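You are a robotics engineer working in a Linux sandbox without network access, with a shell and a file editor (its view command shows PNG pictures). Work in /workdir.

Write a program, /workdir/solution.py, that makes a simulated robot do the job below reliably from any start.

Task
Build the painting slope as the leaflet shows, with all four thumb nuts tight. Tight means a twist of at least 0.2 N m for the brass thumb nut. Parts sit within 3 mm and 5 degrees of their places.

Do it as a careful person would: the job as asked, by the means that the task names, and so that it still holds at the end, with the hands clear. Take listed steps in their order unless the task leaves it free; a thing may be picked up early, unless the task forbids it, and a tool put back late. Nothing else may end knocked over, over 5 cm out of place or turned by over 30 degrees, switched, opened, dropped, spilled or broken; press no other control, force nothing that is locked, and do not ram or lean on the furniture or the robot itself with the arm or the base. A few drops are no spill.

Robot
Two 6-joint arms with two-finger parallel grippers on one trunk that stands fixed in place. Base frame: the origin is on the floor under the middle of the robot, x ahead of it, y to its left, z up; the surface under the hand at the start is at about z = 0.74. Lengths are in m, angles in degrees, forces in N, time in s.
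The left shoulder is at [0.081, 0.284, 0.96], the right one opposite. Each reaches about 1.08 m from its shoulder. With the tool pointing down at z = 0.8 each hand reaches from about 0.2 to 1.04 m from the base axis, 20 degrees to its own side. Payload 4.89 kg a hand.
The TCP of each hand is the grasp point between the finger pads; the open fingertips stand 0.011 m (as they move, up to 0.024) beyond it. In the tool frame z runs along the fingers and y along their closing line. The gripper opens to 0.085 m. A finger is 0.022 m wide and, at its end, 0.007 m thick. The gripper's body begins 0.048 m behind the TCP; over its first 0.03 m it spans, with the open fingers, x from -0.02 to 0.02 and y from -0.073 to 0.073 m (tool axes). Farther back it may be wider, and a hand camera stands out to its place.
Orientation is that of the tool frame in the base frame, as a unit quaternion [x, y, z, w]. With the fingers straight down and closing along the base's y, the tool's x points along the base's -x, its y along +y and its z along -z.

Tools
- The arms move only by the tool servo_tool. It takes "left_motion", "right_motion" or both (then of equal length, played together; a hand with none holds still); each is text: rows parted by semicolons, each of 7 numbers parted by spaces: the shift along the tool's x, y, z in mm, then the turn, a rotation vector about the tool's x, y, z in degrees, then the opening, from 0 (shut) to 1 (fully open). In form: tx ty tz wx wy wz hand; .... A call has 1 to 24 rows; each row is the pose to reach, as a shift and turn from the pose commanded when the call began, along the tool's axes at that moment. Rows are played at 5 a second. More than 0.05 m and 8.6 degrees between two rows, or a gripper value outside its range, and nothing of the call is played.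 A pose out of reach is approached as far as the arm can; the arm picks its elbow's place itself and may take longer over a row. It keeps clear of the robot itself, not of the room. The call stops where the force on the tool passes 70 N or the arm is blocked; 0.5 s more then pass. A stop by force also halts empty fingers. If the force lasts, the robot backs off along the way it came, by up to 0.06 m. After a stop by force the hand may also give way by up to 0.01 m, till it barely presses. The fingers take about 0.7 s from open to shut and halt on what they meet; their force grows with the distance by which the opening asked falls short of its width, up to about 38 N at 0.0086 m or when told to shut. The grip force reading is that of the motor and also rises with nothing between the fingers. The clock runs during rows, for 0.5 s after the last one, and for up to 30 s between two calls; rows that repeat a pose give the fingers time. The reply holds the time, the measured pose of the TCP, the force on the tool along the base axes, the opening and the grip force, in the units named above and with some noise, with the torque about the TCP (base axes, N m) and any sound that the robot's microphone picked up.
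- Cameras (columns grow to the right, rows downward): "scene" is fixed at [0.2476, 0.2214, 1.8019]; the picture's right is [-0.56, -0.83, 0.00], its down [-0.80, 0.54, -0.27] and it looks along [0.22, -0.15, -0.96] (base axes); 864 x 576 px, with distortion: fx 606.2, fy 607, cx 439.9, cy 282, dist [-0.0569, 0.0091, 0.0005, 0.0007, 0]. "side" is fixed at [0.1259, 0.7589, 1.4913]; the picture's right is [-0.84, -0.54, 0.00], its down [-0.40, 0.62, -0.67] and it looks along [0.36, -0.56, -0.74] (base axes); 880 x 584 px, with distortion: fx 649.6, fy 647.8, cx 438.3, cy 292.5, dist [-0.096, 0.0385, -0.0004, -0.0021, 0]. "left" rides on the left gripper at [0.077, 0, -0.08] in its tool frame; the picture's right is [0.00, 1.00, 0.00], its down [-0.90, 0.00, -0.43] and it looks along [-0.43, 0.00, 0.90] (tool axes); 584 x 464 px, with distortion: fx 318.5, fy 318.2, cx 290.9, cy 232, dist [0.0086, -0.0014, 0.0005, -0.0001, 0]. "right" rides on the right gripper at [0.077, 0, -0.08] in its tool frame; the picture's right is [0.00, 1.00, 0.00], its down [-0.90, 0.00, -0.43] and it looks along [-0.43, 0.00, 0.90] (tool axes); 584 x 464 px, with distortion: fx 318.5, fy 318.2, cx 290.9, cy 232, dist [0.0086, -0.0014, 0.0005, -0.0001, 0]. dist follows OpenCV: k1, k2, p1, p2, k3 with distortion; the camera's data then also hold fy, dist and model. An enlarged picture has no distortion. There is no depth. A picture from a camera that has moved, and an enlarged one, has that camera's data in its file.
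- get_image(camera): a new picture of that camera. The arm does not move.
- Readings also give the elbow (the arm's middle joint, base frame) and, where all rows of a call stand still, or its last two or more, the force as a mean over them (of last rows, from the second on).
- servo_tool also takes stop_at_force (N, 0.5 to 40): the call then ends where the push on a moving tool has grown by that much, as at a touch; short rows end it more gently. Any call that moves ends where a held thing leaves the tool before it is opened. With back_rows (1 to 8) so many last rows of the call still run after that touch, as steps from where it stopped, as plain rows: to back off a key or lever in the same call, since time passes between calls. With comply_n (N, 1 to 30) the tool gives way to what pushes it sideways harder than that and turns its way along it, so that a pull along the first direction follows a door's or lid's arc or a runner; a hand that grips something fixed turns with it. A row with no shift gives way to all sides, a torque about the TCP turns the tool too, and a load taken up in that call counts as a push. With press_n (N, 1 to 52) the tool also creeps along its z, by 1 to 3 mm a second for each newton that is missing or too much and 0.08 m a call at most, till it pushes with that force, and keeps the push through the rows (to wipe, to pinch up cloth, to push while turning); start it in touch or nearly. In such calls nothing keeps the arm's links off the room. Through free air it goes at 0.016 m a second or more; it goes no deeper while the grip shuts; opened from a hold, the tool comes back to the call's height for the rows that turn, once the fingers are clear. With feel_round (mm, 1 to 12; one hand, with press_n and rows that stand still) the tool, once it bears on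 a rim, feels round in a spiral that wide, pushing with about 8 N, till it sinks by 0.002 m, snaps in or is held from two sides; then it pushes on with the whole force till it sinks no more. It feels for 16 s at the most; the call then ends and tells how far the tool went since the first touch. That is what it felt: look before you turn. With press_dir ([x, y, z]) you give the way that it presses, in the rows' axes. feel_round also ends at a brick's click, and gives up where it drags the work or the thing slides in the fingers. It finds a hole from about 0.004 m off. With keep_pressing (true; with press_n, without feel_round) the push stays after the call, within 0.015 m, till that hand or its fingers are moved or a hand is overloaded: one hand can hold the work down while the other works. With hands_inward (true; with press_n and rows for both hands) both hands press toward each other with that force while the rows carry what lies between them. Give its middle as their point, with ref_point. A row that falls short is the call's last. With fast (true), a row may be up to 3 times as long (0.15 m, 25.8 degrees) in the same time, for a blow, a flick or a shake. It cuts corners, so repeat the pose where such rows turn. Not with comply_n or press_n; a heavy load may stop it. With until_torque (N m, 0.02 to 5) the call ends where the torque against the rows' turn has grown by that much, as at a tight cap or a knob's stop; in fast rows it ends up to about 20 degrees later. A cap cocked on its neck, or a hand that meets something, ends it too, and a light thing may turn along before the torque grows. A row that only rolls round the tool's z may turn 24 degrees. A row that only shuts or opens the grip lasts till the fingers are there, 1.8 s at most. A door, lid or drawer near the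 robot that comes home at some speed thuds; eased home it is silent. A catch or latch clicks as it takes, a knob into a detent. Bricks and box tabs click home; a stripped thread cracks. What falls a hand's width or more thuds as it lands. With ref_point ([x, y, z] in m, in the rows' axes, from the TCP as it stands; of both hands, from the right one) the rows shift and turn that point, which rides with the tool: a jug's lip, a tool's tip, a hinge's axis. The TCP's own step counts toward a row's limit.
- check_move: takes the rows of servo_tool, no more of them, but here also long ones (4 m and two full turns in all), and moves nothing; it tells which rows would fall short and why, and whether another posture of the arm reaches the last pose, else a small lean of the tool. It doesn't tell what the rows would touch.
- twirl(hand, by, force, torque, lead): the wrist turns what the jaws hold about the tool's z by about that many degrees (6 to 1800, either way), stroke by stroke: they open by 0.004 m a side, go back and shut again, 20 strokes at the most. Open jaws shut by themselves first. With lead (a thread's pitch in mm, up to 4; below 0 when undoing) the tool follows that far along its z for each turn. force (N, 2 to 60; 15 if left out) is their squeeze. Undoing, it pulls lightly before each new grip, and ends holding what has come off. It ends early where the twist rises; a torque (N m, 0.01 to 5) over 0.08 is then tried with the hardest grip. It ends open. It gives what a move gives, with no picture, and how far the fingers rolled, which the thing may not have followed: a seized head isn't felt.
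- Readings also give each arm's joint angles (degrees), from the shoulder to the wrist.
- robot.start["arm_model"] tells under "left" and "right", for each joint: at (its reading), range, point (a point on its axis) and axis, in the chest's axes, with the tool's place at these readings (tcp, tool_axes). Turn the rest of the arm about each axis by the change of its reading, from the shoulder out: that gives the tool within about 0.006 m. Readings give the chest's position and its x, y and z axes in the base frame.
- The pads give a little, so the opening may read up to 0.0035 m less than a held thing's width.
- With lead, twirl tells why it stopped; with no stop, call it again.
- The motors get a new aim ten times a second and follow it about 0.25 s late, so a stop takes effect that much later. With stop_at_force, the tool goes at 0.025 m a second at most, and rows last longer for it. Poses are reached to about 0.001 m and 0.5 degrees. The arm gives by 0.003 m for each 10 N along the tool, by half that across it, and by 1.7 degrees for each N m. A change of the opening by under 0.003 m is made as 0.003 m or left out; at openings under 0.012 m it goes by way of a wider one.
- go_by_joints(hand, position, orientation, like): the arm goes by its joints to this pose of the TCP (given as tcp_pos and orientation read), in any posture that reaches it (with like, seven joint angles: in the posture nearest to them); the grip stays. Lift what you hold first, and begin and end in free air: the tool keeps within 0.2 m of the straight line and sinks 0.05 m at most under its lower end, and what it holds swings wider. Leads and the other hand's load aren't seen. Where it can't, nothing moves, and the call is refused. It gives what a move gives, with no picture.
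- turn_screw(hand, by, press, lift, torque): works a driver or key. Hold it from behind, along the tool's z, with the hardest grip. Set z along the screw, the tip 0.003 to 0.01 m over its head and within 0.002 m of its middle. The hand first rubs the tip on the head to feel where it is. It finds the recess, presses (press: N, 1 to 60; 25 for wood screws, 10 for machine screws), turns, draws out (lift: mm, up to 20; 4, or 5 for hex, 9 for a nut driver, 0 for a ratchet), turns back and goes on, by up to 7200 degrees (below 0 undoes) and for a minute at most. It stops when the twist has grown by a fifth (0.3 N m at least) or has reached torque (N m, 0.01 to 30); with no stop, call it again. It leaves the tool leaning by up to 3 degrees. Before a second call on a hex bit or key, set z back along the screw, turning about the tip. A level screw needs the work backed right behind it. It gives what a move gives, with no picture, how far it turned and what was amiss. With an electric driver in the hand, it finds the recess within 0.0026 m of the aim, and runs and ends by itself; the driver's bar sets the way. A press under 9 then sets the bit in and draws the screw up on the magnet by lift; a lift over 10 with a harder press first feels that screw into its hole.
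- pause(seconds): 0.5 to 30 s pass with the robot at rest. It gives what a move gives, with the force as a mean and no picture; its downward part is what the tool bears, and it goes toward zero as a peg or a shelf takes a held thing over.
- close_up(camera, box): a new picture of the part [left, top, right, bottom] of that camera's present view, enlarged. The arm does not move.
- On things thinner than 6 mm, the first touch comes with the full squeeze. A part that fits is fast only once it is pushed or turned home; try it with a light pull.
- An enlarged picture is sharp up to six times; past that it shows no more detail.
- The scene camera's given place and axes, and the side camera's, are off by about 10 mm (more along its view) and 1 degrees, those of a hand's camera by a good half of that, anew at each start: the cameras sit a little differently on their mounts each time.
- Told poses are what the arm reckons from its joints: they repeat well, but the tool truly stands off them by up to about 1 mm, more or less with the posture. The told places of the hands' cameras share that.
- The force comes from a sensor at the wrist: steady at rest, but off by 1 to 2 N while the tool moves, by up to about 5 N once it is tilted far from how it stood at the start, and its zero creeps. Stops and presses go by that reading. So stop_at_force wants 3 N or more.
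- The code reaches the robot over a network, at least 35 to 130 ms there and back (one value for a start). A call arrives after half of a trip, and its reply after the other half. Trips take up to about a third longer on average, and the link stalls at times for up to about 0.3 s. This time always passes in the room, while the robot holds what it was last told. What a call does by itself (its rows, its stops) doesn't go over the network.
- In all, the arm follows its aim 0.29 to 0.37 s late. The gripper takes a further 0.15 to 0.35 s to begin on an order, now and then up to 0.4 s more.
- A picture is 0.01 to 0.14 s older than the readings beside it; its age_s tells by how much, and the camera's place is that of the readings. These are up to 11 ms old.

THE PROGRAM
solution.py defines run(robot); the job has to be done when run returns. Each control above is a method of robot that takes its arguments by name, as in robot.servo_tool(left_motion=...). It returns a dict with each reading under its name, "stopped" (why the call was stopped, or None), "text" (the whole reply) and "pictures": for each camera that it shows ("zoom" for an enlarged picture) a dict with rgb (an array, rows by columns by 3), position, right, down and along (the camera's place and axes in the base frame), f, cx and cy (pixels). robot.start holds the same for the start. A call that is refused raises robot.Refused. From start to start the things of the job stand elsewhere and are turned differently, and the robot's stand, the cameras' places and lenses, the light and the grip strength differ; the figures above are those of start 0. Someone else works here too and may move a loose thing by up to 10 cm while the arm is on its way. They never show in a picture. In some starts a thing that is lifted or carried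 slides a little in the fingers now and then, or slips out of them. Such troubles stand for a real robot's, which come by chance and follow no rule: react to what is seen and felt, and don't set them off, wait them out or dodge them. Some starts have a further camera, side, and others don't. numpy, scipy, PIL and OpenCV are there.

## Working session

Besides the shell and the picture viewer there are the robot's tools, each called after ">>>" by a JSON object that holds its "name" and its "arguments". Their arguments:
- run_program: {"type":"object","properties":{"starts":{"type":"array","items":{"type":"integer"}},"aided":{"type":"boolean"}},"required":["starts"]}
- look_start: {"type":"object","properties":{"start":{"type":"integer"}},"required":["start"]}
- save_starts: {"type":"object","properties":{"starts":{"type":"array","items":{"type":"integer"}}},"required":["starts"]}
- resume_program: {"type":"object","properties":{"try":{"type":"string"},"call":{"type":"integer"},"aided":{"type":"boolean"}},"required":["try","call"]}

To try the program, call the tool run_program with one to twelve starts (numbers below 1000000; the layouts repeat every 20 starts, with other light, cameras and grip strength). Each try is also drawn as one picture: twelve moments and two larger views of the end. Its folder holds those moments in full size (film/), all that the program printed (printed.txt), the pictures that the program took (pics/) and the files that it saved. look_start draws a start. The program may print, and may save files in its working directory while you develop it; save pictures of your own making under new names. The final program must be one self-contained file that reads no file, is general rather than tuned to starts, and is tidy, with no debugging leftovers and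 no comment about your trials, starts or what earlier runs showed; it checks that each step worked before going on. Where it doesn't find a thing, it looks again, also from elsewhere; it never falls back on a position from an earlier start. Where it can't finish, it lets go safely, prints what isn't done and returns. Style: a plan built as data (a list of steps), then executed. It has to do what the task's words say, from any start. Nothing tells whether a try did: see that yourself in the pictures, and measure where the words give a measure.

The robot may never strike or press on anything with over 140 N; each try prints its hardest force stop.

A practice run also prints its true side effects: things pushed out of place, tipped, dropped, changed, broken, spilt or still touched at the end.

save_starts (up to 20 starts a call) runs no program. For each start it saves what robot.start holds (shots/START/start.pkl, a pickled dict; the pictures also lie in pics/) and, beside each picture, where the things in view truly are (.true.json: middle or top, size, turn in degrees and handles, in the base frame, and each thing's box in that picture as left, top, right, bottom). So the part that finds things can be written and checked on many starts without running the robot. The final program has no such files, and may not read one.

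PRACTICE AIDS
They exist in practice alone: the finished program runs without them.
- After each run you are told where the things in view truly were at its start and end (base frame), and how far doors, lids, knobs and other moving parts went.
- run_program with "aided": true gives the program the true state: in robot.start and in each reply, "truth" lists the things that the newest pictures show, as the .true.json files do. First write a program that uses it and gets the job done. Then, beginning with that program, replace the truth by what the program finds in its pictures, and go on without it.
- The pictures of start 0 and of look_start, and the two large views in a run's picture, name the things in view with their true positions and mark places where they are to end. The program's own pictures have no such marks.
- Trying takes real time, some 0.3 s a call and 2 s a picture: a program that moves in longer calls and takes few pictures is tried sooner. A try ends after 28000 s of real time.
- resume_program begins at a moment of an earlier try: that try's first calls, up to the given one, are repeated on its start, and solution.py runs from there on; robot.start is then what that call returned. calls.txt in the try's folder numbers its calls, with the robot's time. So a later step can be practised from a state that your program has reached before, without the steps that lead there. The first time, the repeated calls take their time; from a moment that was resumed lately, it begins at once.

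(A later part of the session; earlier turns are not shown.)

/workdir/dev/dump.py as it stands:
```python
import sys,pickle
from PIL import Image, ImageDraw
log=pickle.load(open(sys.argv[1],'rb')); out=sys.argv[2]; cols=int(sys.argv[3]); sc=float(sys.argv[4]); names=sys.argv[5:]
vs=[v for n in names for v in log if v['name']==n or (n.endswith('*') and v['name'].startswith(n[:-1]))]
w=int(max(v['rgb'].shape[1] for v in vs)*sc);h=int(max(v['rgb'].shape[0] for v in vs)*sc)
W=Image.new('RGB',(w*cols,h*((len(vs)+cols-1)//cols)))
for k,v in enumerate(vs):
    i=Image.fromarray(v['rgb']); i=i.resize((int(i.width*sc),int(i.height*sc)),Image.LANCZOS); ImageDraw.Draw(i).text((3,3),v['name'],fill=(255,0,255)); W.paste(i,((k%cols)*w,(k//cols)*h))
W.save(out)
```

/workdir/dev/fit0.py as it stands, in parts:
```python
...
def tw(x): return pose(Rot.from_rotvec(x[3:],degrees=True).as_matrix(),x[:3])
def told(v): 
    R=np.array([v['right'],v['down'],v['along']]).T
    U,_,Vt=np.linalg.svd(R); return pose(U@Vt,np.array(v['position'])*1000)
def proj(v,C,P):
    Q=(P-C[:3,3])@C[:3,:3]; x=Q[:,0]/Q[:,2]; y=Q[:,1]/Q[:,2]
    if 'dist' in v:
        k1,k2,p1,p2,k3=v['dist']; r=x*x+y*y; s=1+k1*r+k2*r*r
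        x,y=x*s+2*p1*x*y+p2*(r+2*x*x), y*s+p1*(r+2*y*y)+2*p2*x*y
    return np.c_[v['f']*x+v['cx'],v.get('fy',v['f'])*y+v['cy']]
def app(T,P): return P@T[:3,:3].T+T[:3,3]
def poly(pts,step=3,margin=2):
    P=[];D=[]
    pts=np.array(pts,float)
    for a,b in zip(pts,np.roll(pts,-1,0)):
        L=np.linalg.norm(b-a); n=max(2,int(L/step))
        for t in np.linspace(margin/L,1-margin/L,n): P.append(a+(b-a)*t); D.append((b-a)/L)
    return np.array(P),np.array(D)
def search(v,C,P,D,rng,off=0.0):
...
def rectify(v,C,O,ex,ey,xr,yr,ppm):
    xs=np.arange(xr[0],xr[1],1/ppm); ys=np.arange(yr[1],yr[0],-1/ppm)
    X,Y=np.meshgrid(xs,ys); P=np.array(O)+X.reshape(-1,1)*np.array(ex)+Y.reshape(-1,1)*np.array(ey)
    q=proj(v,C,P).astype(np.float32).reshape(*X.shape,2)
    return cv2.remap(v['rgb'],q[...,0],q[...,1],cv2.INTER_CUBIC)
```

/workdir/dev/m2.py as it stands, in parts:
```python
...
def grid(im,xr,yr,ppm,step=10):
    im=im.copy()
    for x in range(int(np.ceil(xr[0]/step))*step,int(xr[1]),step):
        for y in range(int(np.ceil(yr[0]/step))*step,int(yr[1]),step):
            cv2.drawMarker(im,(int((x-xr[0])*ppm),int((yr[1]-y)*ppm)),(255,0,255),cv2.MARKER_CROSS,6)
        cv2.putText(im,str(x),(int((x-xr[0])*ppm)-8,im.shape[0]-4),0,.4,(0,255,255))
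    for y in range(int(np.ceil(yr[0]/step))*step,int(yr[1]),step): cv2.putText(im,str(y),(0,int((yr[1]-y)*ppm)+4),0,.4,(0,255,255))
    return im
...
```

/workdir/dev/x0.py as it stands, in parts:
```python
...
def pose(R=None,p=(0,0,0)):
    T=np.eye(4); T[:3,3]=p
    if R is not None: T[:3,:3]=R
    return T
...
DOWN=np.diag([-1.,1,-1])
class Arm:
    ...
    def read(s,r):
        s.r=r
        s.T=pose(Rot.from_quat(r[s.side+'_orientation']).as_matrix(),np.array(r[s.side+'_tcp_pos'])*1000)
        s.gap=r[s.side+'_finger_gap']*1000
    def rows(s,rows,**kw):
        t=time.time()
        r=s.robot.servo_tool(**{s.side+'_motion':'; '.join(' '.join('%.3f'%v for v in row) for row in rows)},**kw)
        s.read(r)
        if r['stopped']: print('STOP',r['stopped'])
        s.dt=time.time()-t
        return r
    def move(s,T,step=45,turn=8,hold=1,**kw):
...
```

```bash
cd /workdir && d=$(ls -d runs/* | tail -1); grep -v '^shot' $d/printed.txt | cut -c1-260 | head -60; python3 dev/dump.py $d/log.pkl /tmp/a.png 3 1 cheek_own cheek0 cheek0_0 tie_own tie0 tie0_0 nut_own nut0 nut0_0
```

```text
move right [550. -70. 950.] err [ 0.2 -0.2 -0.1] [ 0.11 -0.11 -0.11] F [-0.4, 0.0, 0.3] dt 0.6
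    [0.5499, -0.07, 0.95] [-0.001, 1.0, -0.001, 0.001] [-0.1, -0.1, 0.4]
    [0.5499, -0.07, 0.95] [-0.001, 1.0, -0.001, 0.001] [-0.3, -0.2, 0.2]
    [0.5499, -0.07, 0.95] [-0.001, 1.0, -0.001, 0.001] [-0.5, 0.0, 0.4]
move right [551. -70. 950.] err [-0.5  0.4  0.1] [-0.23  0.34 -0.11] F [-0.6, -0.1, 0.0] dt 0.4
    [0.5515, -0.0696, 0.9499] [-0.001, 1.0, 0.002, -0.003] [-0.3, -0.2, 0.1]
    [0.5516, -0.0696, 0.9499] [-0.001, 1.0, 0.002, -0.003] [-0.4, -0.4, 0.0]
    [0.5516, -0.0696, 0.9499] [-0.001, 1.0, 0.002, -0.003] [-0.4, -0.1, 0.0]
move right [551.  -70.3 950. ] err [ 0.1 -0.2 -0.2] [ 0.11 -0.11  0.34] F [-0.2, -0.4, 0.4] dt 0.4
    [0.5508, -0.0705, 0.9502] [0.003, 1.0, -0.001, 0.001] [-0.2, -0.1, 0.4]
    [0.5508, -0.0705, 0.9502] [0.003, 1.0, -0.001, 0.001] [-0.2, -0.2, 0.5]
    [0.5508, -0.0705, 0.9502] [0.003, 1.0, -0.001, 0.001] [-0.1, -0.1, 0.3]
move right [551. -70. 900.] err [-0.2 -0.4 -0.2] [ 0.11 -0.11 -0.11] F [-0.2, 0.9, 0.2] dt 0.5
    [0.5512, -0.0704, 0.9004] [-0.001, 1.0, -0.001, 0.001] [-0.2, 0.6, 0.2]
    [0.5512, -0.0704, 0.9003] [-0.001, 1.0, -0.001, 0.001] [-0.2, 0.7, 0.3]
    [0.5512, -0.0704, 0.9003] [-0.001, 1.0, -0.001, 0.001] [-0.1, 0.5, 0.3]
move left [ 550.   220.9 1052.2] err [-0.36  0.2  -0.07] [-0.01  0.2  -0.18] F [1.4, 1.0, -0.5] dt 1.3
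move right [555. -70. 900.] err [0.6 0.6 0.4] [-0.11  0.23 -0.11] F [-0.4, -0.1, -0.5] dt 0.6
move right [555.  -70.  793.5] err [-0.4  -0.2  -0.02] [-0.11  0.23 -0.11] F [0.0, 0.1, 0.1] dt 1.3
grip 0 14.1 38.1
_pos: [0.5553, -0.0702, 0.7936] right_orientation: [-0.001, 1.0, -0.002, 0.003] right_ft_force: [-0.1, -0.4, 0.3] right_mean force: [0.09, -0.3, 0.24] right_torque: [0.02, -0.01, -0.01] right_finger_gap: 0.0141 right_finger_force:
move right [555.  -70.  823.5] err [-0.2   0.   -0.02] [-0.11  0.23  0.34] F [-0.4, 0.6, -1.1] dt 1.0
move right [555. -70. 900.] err [ 0.2 -0.4  0.2] [-0.23  0.11  0.  ] F [-0.2, 0.0, -0.9] dt 1.2
move right [ 550.    0. 1020.] err [ 0.3   0.64 -0.3 ] [-0.04  0.    0.  ] F [-0.2, 1.3, -1.4] dt 1.4
move left [ 550.   131.2 1034.5] err [-0.05 -0.6   0.45] [-0.28 -0.09  0.16] F [1.3, 0.6, -0.2] dt 1.5
move right [555. -70. 900.] err [-0.3 -0.1  0.1] [ 0.23 -0.11  0.  ] F [-0.5, 0.4, -0.4] dt 1.1
move right [555.  -70.  823.5] err [-0.2  -0.7   0.28] [-0.11  0.    0.  ] F [-0.4, 0.2, -0.5] dt 0.8
move right [555.  -70.  793.5] err [ 0.1   0.   -0.22] [-0.11 -0.11  0.  ] F [-0.1, -0.1, 0.2] dt 2.0
grip 0.32941176470588235 28.299999999999997 0.1
move right [555. -70. 900.] err [-0.5  0.3  0.2] [ 0.23 -0.11  0.  ] F [-0.3, 0.0, -0.1] dt 0.5
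move right [ 550. -175.  900.] err [0.2 0.1 0. ] [-0.11  0.23  0.  ] F [-0.1, 0.4, -0.1] dt 0.9
move right [ 550.  -175.   781.5] err [ 0.    0.5  -0.41] [0.   0.34 0.  ] F [-0.1, 0.4, -0.2] dt 0.9
grip 0 10.1 38.2
_pos: [0.5499, -0.1744, 0.7819] right_orientation: [0.0, 1.0, -0.002, 0.002] right_ft_force: [-0.3, 0.6, 0.1] right_mean force: [-0.17, 0.51, 0.2] right_torque: [-0.06, -0.04, 0.0] right_finger_gap: 0.0101 right_finger_force: 38.2
move right [ 550.  -175.   811.5] err [ 0.   -0.4   0.19] [0.   0.34 0.  ] F [-0.1, 0.0, -0.7] dt 1.5
move right [ 550. -175.  900.] err [-0.2  0.  -0.1] [-0.11  0.    0.  ] F [-0.2, -0.2, -0.5] dt 0.9
move right [ 550.    0. 1010.] err [ 0.4  -0.38 -0.14] [-0.15 -0.02  0.11] F [-0.2, 0.9, -1.1] dt 1.5
move left [ 550.   131.2 1034.5] err [ 0.33  0.1  -0.6 ] [0.26 0.09 0.13] F [1.1, 0.9, 0.1] dt 0.8
move right [ 550. -175.  900.] err [-0.2  0.  -0.1] [ 0.23 -0.23 -0.11] F [-0.3, 0.3, 0.0] dt 1.3
move right [ 550.  -175.   811.5] err [-0.2  -0.2   0.19] [-0.11  0.11 -0.11] F [0.0, 0.2, -0.7] dt 1.3
move right [ 550.  -175.   781.5] err [-0.8   0.3  -0.51] [-0.11 -0.11 -0.11] F [-0.1, 0.9, 0.9] dt 1.7
grip 0.2823529411764706 23.900000000000002 0.1
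move right [ 550. -175.  900.] err [0.7 0.2 0.6] [ 0.23 -0.11  0.34] F [-0.4, 0.0, -0.7] dt 1.0
move right [ 530. -230.  900.] err [-0.4 -0.5 -0.1] [-0.46  0.11 -0.23] F [-0.4, 0.4, -0.3] dt 0.5
move right [ 530. -230.  775.] err [ 0.   -0.5   0.22] [ 0.34  0.   -0.23] F [-0.3, 0.3, 0.4] dt 1.0
grip 0 26.0 37.9
_pos: [0.53, -0.2305, 0.7749] right_orientation: [0.003, 1.0, -0.003, 0.0] right_ft_force: [-0.3, 0.4, 0.2] right_mean force: [-0.45, 0.28, 0.12] right_torque: [-0.05, -0.05, 0.0] right_finger_gap: 0.026 right_finger_force: 37.9 r
move right [ 530. -230.  805.] err [0.5  0.   0.12] [ 0.34  0.11 -0.23] F [-0.2, 0.4, -0.7] dt 1.1
move right [ 530. -230.  900.] err [ 0.   0.  -0.1] [-0.23 -0.23 -0.23] F [0.3, -0.3, -0.9] dt 0.9
move right [ 550.    0. 1000.] err [-0.9   0.65 -0.93] [-0.18 -0.15  0.18] F [-0.8, 4.2, -1.8] dt 1.9
move left [ 550.    81.4 1039.9] err [-0.25  0.    0.19] [ 0.03 -0.34 -0.11] F [0.7, 0.7, -1.2] dt 0.9
move right [ 530. -230.  900.] err [-0.2 -0.1 -0.2] [0.23 0.   0.11] F [0.0, 0.2, -0.1] dt 1.8
move right [ 530. -230.  805.] err [-0.2   0.   -0.08] [-0.23  0.11  0.11] F [-0.3, 0.2, -0.7] dt 0.8
move right [ 530. -230.  775.] err [0.   0.5  0.32] [ 0.11 -0.34 -0.34] F [0.0, 0.0, -0.4] dt 1.7
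grip 0.47058823529411764 39.9 0.0
move right [ 530. -230.  900.] err [ 0.   0.1 -0.2] [0.11 0.11 0.  ] F [0.2, 0.2, -0.2] dt 0.5
```

View /tmp/a.png

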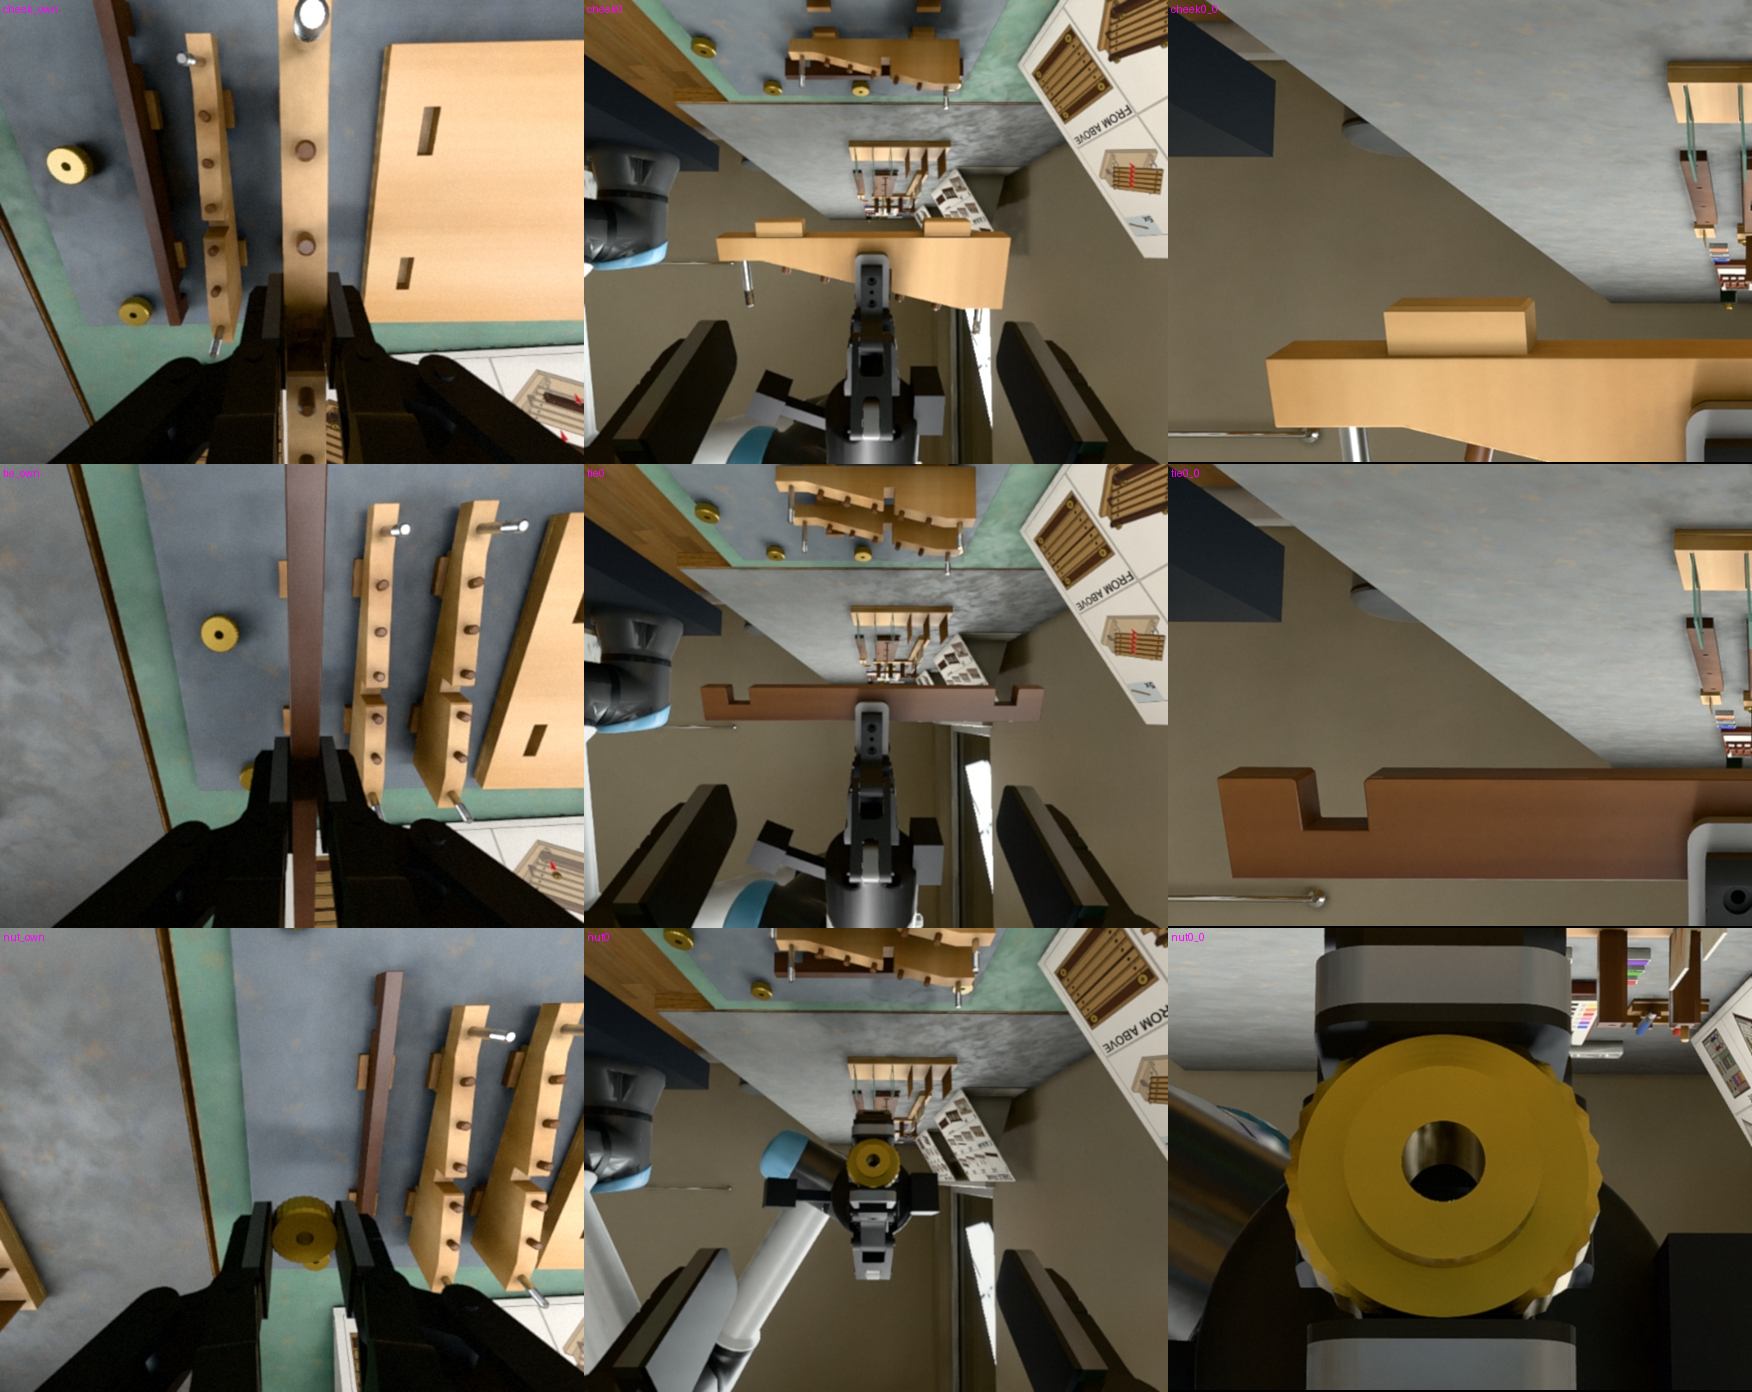

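```bash
cd /workdir && cat > solution.py <<'EOF'
import sys; sys.path.insert(0,'/workdir/dev')
from x0 import *
def run(robot):
    log=[]
    R=Arm(robot,'right',log)
    R.move(pose(DOWN,(550,0,950)))
    T0=pose(DOWN,(550,0,950))
    def rep(tag,cmd,pause=True):
        a=R.T[:3,3].copy()
        if pause: R.read(robot.pause(seconds=0.5))
        E=np.linalg.inv(T0)@R.T
        print(tag,'%5.1f %5.1f %5.1f | %5.2f %5.2f %5.2f | late %.1f'%(*(E[:3,3]-cmd),*Rot.from_matrix(E[:3,:3]).as_rotvec(degrees=True),np.linalg.norm(a-R.T[:3,3])))
    for k in range(4):
        R.rows([[0,0,0,0,0,0,1]]*2); rep('zero',np.zeros(3))
    for k in range(3):
        R.rows([[0,0,10,0,0,0,1]]); rep('dn1',[0,0,10])
        R.rows([[0,0,-10,0,0,0,1]]); rep('up1',[0,0,0])
    for k in range(3):
        R.rows([[0,0,10,0,0,0,1]]*6); rep('dn6',[0,0,10])
        R.rows([[0,0,-10,0,0,0,1]]*6); rep('up6',[0,0,0])
    for k in range(3):
        R.rows([[0,0,j,0,0,0,1] for j in range(1,11)],stop_at_force=10); rep('dnF',[0,0,10])
        R.rows([[0,0,-j,0,0,0,1] for j in range(1,11)],stop_at_force=10); rep('upF',[0,0,0])
    for k in range(3):
        R.rows([[0,0,0.2,0,0,0,1]]); rep('tiny',[0,0,0.2*k+.2])
    R.rows([[0,0,-0.6,0,0,0,1]]);rep('back',[0,0,0])
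    for k in range(2):
        R.rows([[0,0,0,0,0,0,1]]*2,press_n=3); rep('press',[0,0,0]); print(R.r['text'][-150:])
    for k in range(2):
        R.rows([[0,0,0,0,0,0,1-0.3*(k+1)]]*2); rep('grip',[0,0,0])
    print('#'*1500)
EOF
```

```text
(no output)
```

>>> {"name": "run_program", "arguments": {"starts": [0], "aided": true}}

```text
start 0: the program ran to its end; ended at 79 s after 61 calls; force stops 0; side effects: none; picture: runs/005_start0/film.png
truly, at the start (base frame, m): slope base middle [0.565, 0.105, 0.758], turned -90.0 degrees; sloping cheek middle [0.55, -0.07, 0.793], turned -90.0 degrees; sloping cheek middle [0.55, -0.125, 0.793], turned -90.0 degrees; notched tie bar middle [0.55, -0.175, 0.761], turned 0.0 degrees; beech slat middle [0.54, 0.268, 0.753], turned 0.0 degrees; beech slat middle [0.54, 0.317, 0.753], turned 0.0 degrees; beech slat middle [0.54, 0.366, 0.753], turned 0.0 degrees; beech slat middle [0.54, 0.415, 0.753], turned 0.0 degrees; beech slat middle [0.461, 0.486, 0.753], turned 171.0 degrees; thick ledge middle [0.415, 0.105, 0.761], turned -90.0 degrees; thin rail middle [0.322, 0.246, 0.751], turned -92.0 degrees; brass thumb nut middle [0.4, -0.23, 0.756], turned 90.0 degrees; brass thumb nut middle [0.348, -0.138, 0.756], turned -74.0 degrees; brass thumb nut middle [0.53, -0.23, 0.756], turned 90.0 degrees; brass thumb nut middle [0.661, -0.214, 0.756], turned -143.0 degrees; blue painting shirt middle [0.545, 0.65, 0.77], its own corners (two of the hem, then the upper outer ends) [[0.622, 0.629, 0.742], [0.556, 0.679, 0.744], [0.557, 0.736, 0.741], [0.6, 0.561, 0.741]], the middle of its top edge [0.446, 0.675, 0.749], 18% lying open
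truly, at the end (base frame, m): slope base middle [0.565, 0.105, 0.758], turned -90.0 degrees; sloping cheek middle [0.55, -0.07, 0.793], turned -90.0 degrees; sloping cheek middle [0.55, -0.125, 0.793], turned -90.0 degrees; notched tie bar middle [0.55, -0.175, 0.761], turned 0.0 degrees; beech slat middle [0.54, 0.268, 0.753], turned 0.0 degrees; beech slat middle [0.54, 0.317, 0.753], turned 0.0 degrees; beech slat middle [0.54, 0.366, 0.753], turned 0.0 degrees; beech slat middle [0.54, 0.415, 0.753], turned 0.0 degrees; beech slat middle [0.461, 0.486, 0.753], turned 171.0 degrees; thick ledge middle [0.415, 0.105, 0.761], turned -90.0 degrees; thin rail middle [0.322, 0.246, 0.751], turned -92.0 degrees; brass thumb nut middle [0.4, -0.23, 0.756], turned 90.0 degrees; brass thumb nut middle [0.348, -0.138, 0.756], turned -74.0 degrees; brass thumb nut middle [0.53, -0.23, 0.756], turned 90.0 degrees; brass thumb nut middle [0.661, -0.214, 0.756], turned -143.0 degrees; grey drawing board middle [0.51, 0.11, 0.748], turned -90.0 degrees
F   0.1   0.1  -0.1 |  0.11 -0.11 -0.11 | late 0.1
dnF  -0.2   0.2  -0.4 |  0.11 -0.11 -0.11 | late 0.1
upF  -0.1   0.4   0.3 |  0.11 -0.11 -0.11 | late 0.1
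dnF   0.1  -0.1   0.1 |  0.11 -0.11 -0.11 | late 0.1
upF   0.3   0.0  -0.4 |  0.11 -0.11 -0.11 | late 0.1
tiny   0.3   0.0  -0.6 |  0.11 -0.11 -0.11 | late 0.0
tiny   0.3   0.0  -0.8 |  0.11 -0.11 -0.11 | late 0.0
tiny   0.2  -0.2   0.1 |  0.11 -0.11 -0.11 | late 0.0
back   0.0  -0.2  -0.4 |  0.11 -0.11 -0.11 | late 0.0
press   0.2  -0.1   2.4 |  0.11 -0.11 -0.11 | late 0.1
1, 28.6]
right_elbow: [0.2081, -0.3309, 1.3479]
chest position: [-0.0, 0.0001, 0.9601]
chest axes: [[1.0, 0.0, 0.0], [0.0, 1.0, 0.0], [0.0, 0.0, 1.0]]
press   0.1   0.1   4.5 |  0.11 -0.11 -0.11 | late 0.1
.1, 28.6]
right_elbow: [0.2091, -0.331, 1.3481]
chest position: [-0.0, 0.0001, 0.9601]
chest axes: [[1.0, 0.0, 0.0], [0.0, 1.0, 0.0], [0.0, 0.0, 1.0]]
grip   0.1   0.1   4.5 |  0.11 -0.11 -0.11 | late 0.1
grip   0.0   0.1   4.5 |  0.11 -0.11 -0.11 | late 0.0
############################################################################################################################################################################################################################################################################################################################################################################################################################################################################################################################################################################################################################################################################################################################################################################################################################################################################################################################################################################################################################################################################################################################################################################################################################################################################################################################################################################################################################################################################################################################################################
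```

```bash
cd /workdir && d=$(ls -d runs/* | tail -1); grep -v '^#' $d/printed.txt | cut -c1-200
```

```text
move right [550.   0. 950.] err [0.6 0.3 0.2] [ 0.11 -0.11 -0.11] F [-0.2, -0.4, 0.2] dt 0.8
zero   0.5   0.0   0.1 |  0.11 -0.11 -0.11 | late 0.0
zero   0.5   0.0   0.1 |  0.11 -0.11 -0.11 | late 0.0
zero   0.5   0.0   0.1 |  0.11 -0.11 -0.11 | late 0.0
zero   0.5   0.0   0.1 |  0.11 -0.11 -0.11 | late 0.0
dn1   0.2   0.1  -0.4 |  0.11 -0.11 -0.11 | late 0.0
up1   0.3   0.4  -0.1 |  0.11 -0.11 -0.11 | late 0.2
dn1  -0.2   0.5   0.0 |  0.11 -0.11 -0.11 | late 0.2
up1  -0.1   0.5   0.0 |  0.11 -0.11 -0.11 | late 0.2
dn1   0.3   0.0  -0.4 |  0.11 -0.11 -0.11 | late 0.3
up1   0.1  -0.1   0.1 |  0.11 -0.11 -0.11 | late 0.2
dn6   0.0   0.1  -0.2 |  0.11 -0.11 -0.11 | late 0.1
up6   0.0   0.0   0.0 |  0.11 -0.11 -0.11 | late 0.0
dn6   0.0   0.2  -0.1 |  0.11 -0.11 -0.11 | late 0.0
up6   0.1   0.1  -0.5 |  0.11 -0.11 -0.11 | late 0.0
dn6   0.1   0.0  -0.4 |  0.11 -0.11 -0.11 | late 0.0
up6   0.3   0.0  -0.2 |  0.11 -0.11 -0.11 | late 0.0
dnF   0.0   0.3  -0.5 |  0.11 -0.11 -0.11 | late 0.1
upF   0.1   0.1  -0.1 |  0.11 -0.11 -0.11 | late 0.1
dnF  -0.2   0.2  -0.4 |  0.11 -0.11 -0.11 | late 0.1
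upF  -0.1   0.4   0.3 |  0.11 -0.11 -0.11 | late 0.1
dnF   0.1  -0.1   0.1 |  0.11 -0.11 -0.11 | late 0.1
upF   0.3   0.0  -0.4 |  0.11 -0.11 -0.11 | late 0.1
tiny   0.3   0.0  -0.6 |  0.11 -0.11 -0.11 | late 0.0
tiny   0.3   0.0  -0.8 |  0.11 -0.11 -0.11 | late 0.0
tiny   0.2  -0.2   0.1 |  0.11 -0.11 -0.11 | late 0.0
back   0.0  -0.2  -0.4 |  0.11 -0.11 -0.11 | late 0.0
press   0.2  -0.1   2.4 |  0.11 -0.11 -0.11 | late 0.1
1, 28.6]
right_elbow: [0.2081, -0.3309, 1.3479]
chest position: [-0.0, 0.0001, 0.9601]
chest axes: [[1.0, 0.0, 0.0], [0.0, 1.0, 0.0], [0.0, 0.0, 1.0]]
press   0.1   0.1   4.5 |  0.11 -0.11 -0.11 | late 0.1
.1, 28.6]
right_elbow: [0.2091, -0.331, 1.3481]
chest position: [-0.0, 0.0001, 0.9601]
chest axes: [[1.0, 0.0, 0.0], [0.0, 1.0, 0.0], [0.0, 0.0, 1.0]]
grip   0.1   0.1   4.5 |  0.11 -0.11 -0.11 | late 0.1
grip   0.0   0.1   4.5 |  0.11 -0.11 -0.11 | late 0.0
```

```bash
cd /workdir/dev && cat > m3.py <<'EOF'
from fit0 import *
from m2 import grid
from scipy.optimize import least_squares
log={v['name']:v for v in pickle.load(open('/workdir/runs/004_start0/log.pkl','rb'))}
# planar PnP by hand-picked corners, then rectify
def corners(v,guess,r=5):
    g=cv2.cvtColor(v['rgb'],cv2.COLOR_RGB2GRAY); c=np.array(guess,np.float32).reshape(-1,1,2)
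    return cv2.cornerSubPix(g,c,(r,r),(-1,-1),(3,40,0.01)).reshape(-1,2)
def planar(names,outline,T0):
    x=np.zeros(6)
    P=np.concatenate([poly([a,b],3)[0] for a,b in outline]); D=np.concatenate([poly([a,b],3)[1] for a,b in outline])
    for rng,ns in ((14,names[:1]),(8,names[:1]),(4,names[:1]),(3,names[:1]),(5,names),(3,names),(3,names)):
        B=T0@tw(x); obs=[search(log[n],told(log[n]),app(B,P),D@B[:3,:3].T,rng) for n in ns]
        def f(x):
            B=T0@tw(x)
            return np.concatenate([(((proj(log[m],told(log[m]),app(B,P))-q)*n).sum(1))[ok] for m,(q,n,ok) in zip(ns,obs)])
        r=least_squares(f,x,loss='cauchy',f_scale=rng/8); x=r.x
    print(np.round(x,2),np.median(abs(r.fun)))
    return T0@tw(x)
def pnp(v,obj,img):
    K=np.array([[v['f'],0,v['cx']],[0,v['fy'],v['cy']],[0,0,1]])
    ok,r,t=cv2.solvePnP(np.array(obj,float),np.array(img,float),K,np.array(v['dist']),flags=cv2.SOLVEPNP_IPPE)
    return told(v)@pose(cv2.Rodrigues(r)[0],t.ravel())
def mos(names,B,xr,yr,ppm,off=0):
    out=None
    for n in names:
        v=log[n]; im=rectify(v,told(v),B[:3,3]+off*B[:3,1],B[:3,0],B[:3,2],xr,yr,ppm)
        m=cv2.erode((im.sum(2)>0).astype(np.uint8),np.ones((9,9)))>0
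        if out is None: out=im
        else: out[m]=im[m]
    return grid(out,xr,yr,ppm,10)
ns=['cheek0','cheek0_0','cheek0_1','cheek0_2']
T0=pnp(log['cheek0'],[(-96,0,0),(96,0,0),(96,0,52.4),(-96,0,16)],[(717-584,237),(1010-584,237),(1003-584,308),(720-584,260)])
B=planar(ns,[((-96,0,0),(-72,0,0)),((-38,0,0),(38,0,0)),((72,0,0),(96,0,0)),((96,0,0),(96,0,52.4)),((-96,0,0),(-96,0,16)),((-96,0,16),(-68,0,16)),((-68,0,16),(-12,0,31)),((68,0,52.44),(96,0,52.44)),((68,0,52.44),(25,0,40.92))],T0)
s=np.sign((told(log['cheek0'])[:3,3]-B[:3,3])@B[:3,1])
a=mos(ns,B,(-105,105),(-16,4),8,-2*s)
b=mos(ns,B,(-105,105),(12,82),8,-7*s)
ns=['tie0','tie0_0','tie0_1','tie0_2']
T0=pnp(log['tie0'],[(-115,0,-12),(115,0,-12),(115,0,12),(-115,0,12)],[(701-584,687-464),(1044-584,688-464),(1040-584,722-464),(704-584,720-464)])
B=planar(ns,[((-115,0,12),(115,0,12)),((-80,0,-12),(80,0,-12)),((115,0,12),(115,0,-12)),((-115,0,12),(-115,0,-12))],T0)
c=mos(ns,B,(-120,-50),(-16,16),12); d=mos(ns,B,(50,120),(-16,16),12)
cv2.imwrite('/tmp/a.png',np.vstack([b,a,np.hstack([c,d])])[...,::-1])
EOF
python3 m3.py
```

```text
[-1.24  0.92  0.33  1.62  0.31  0.96] 0.1550000107891803
[ 4.87 15.71 -6.52 -1.58  0.92  2.91] 0.2634905007582745
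```

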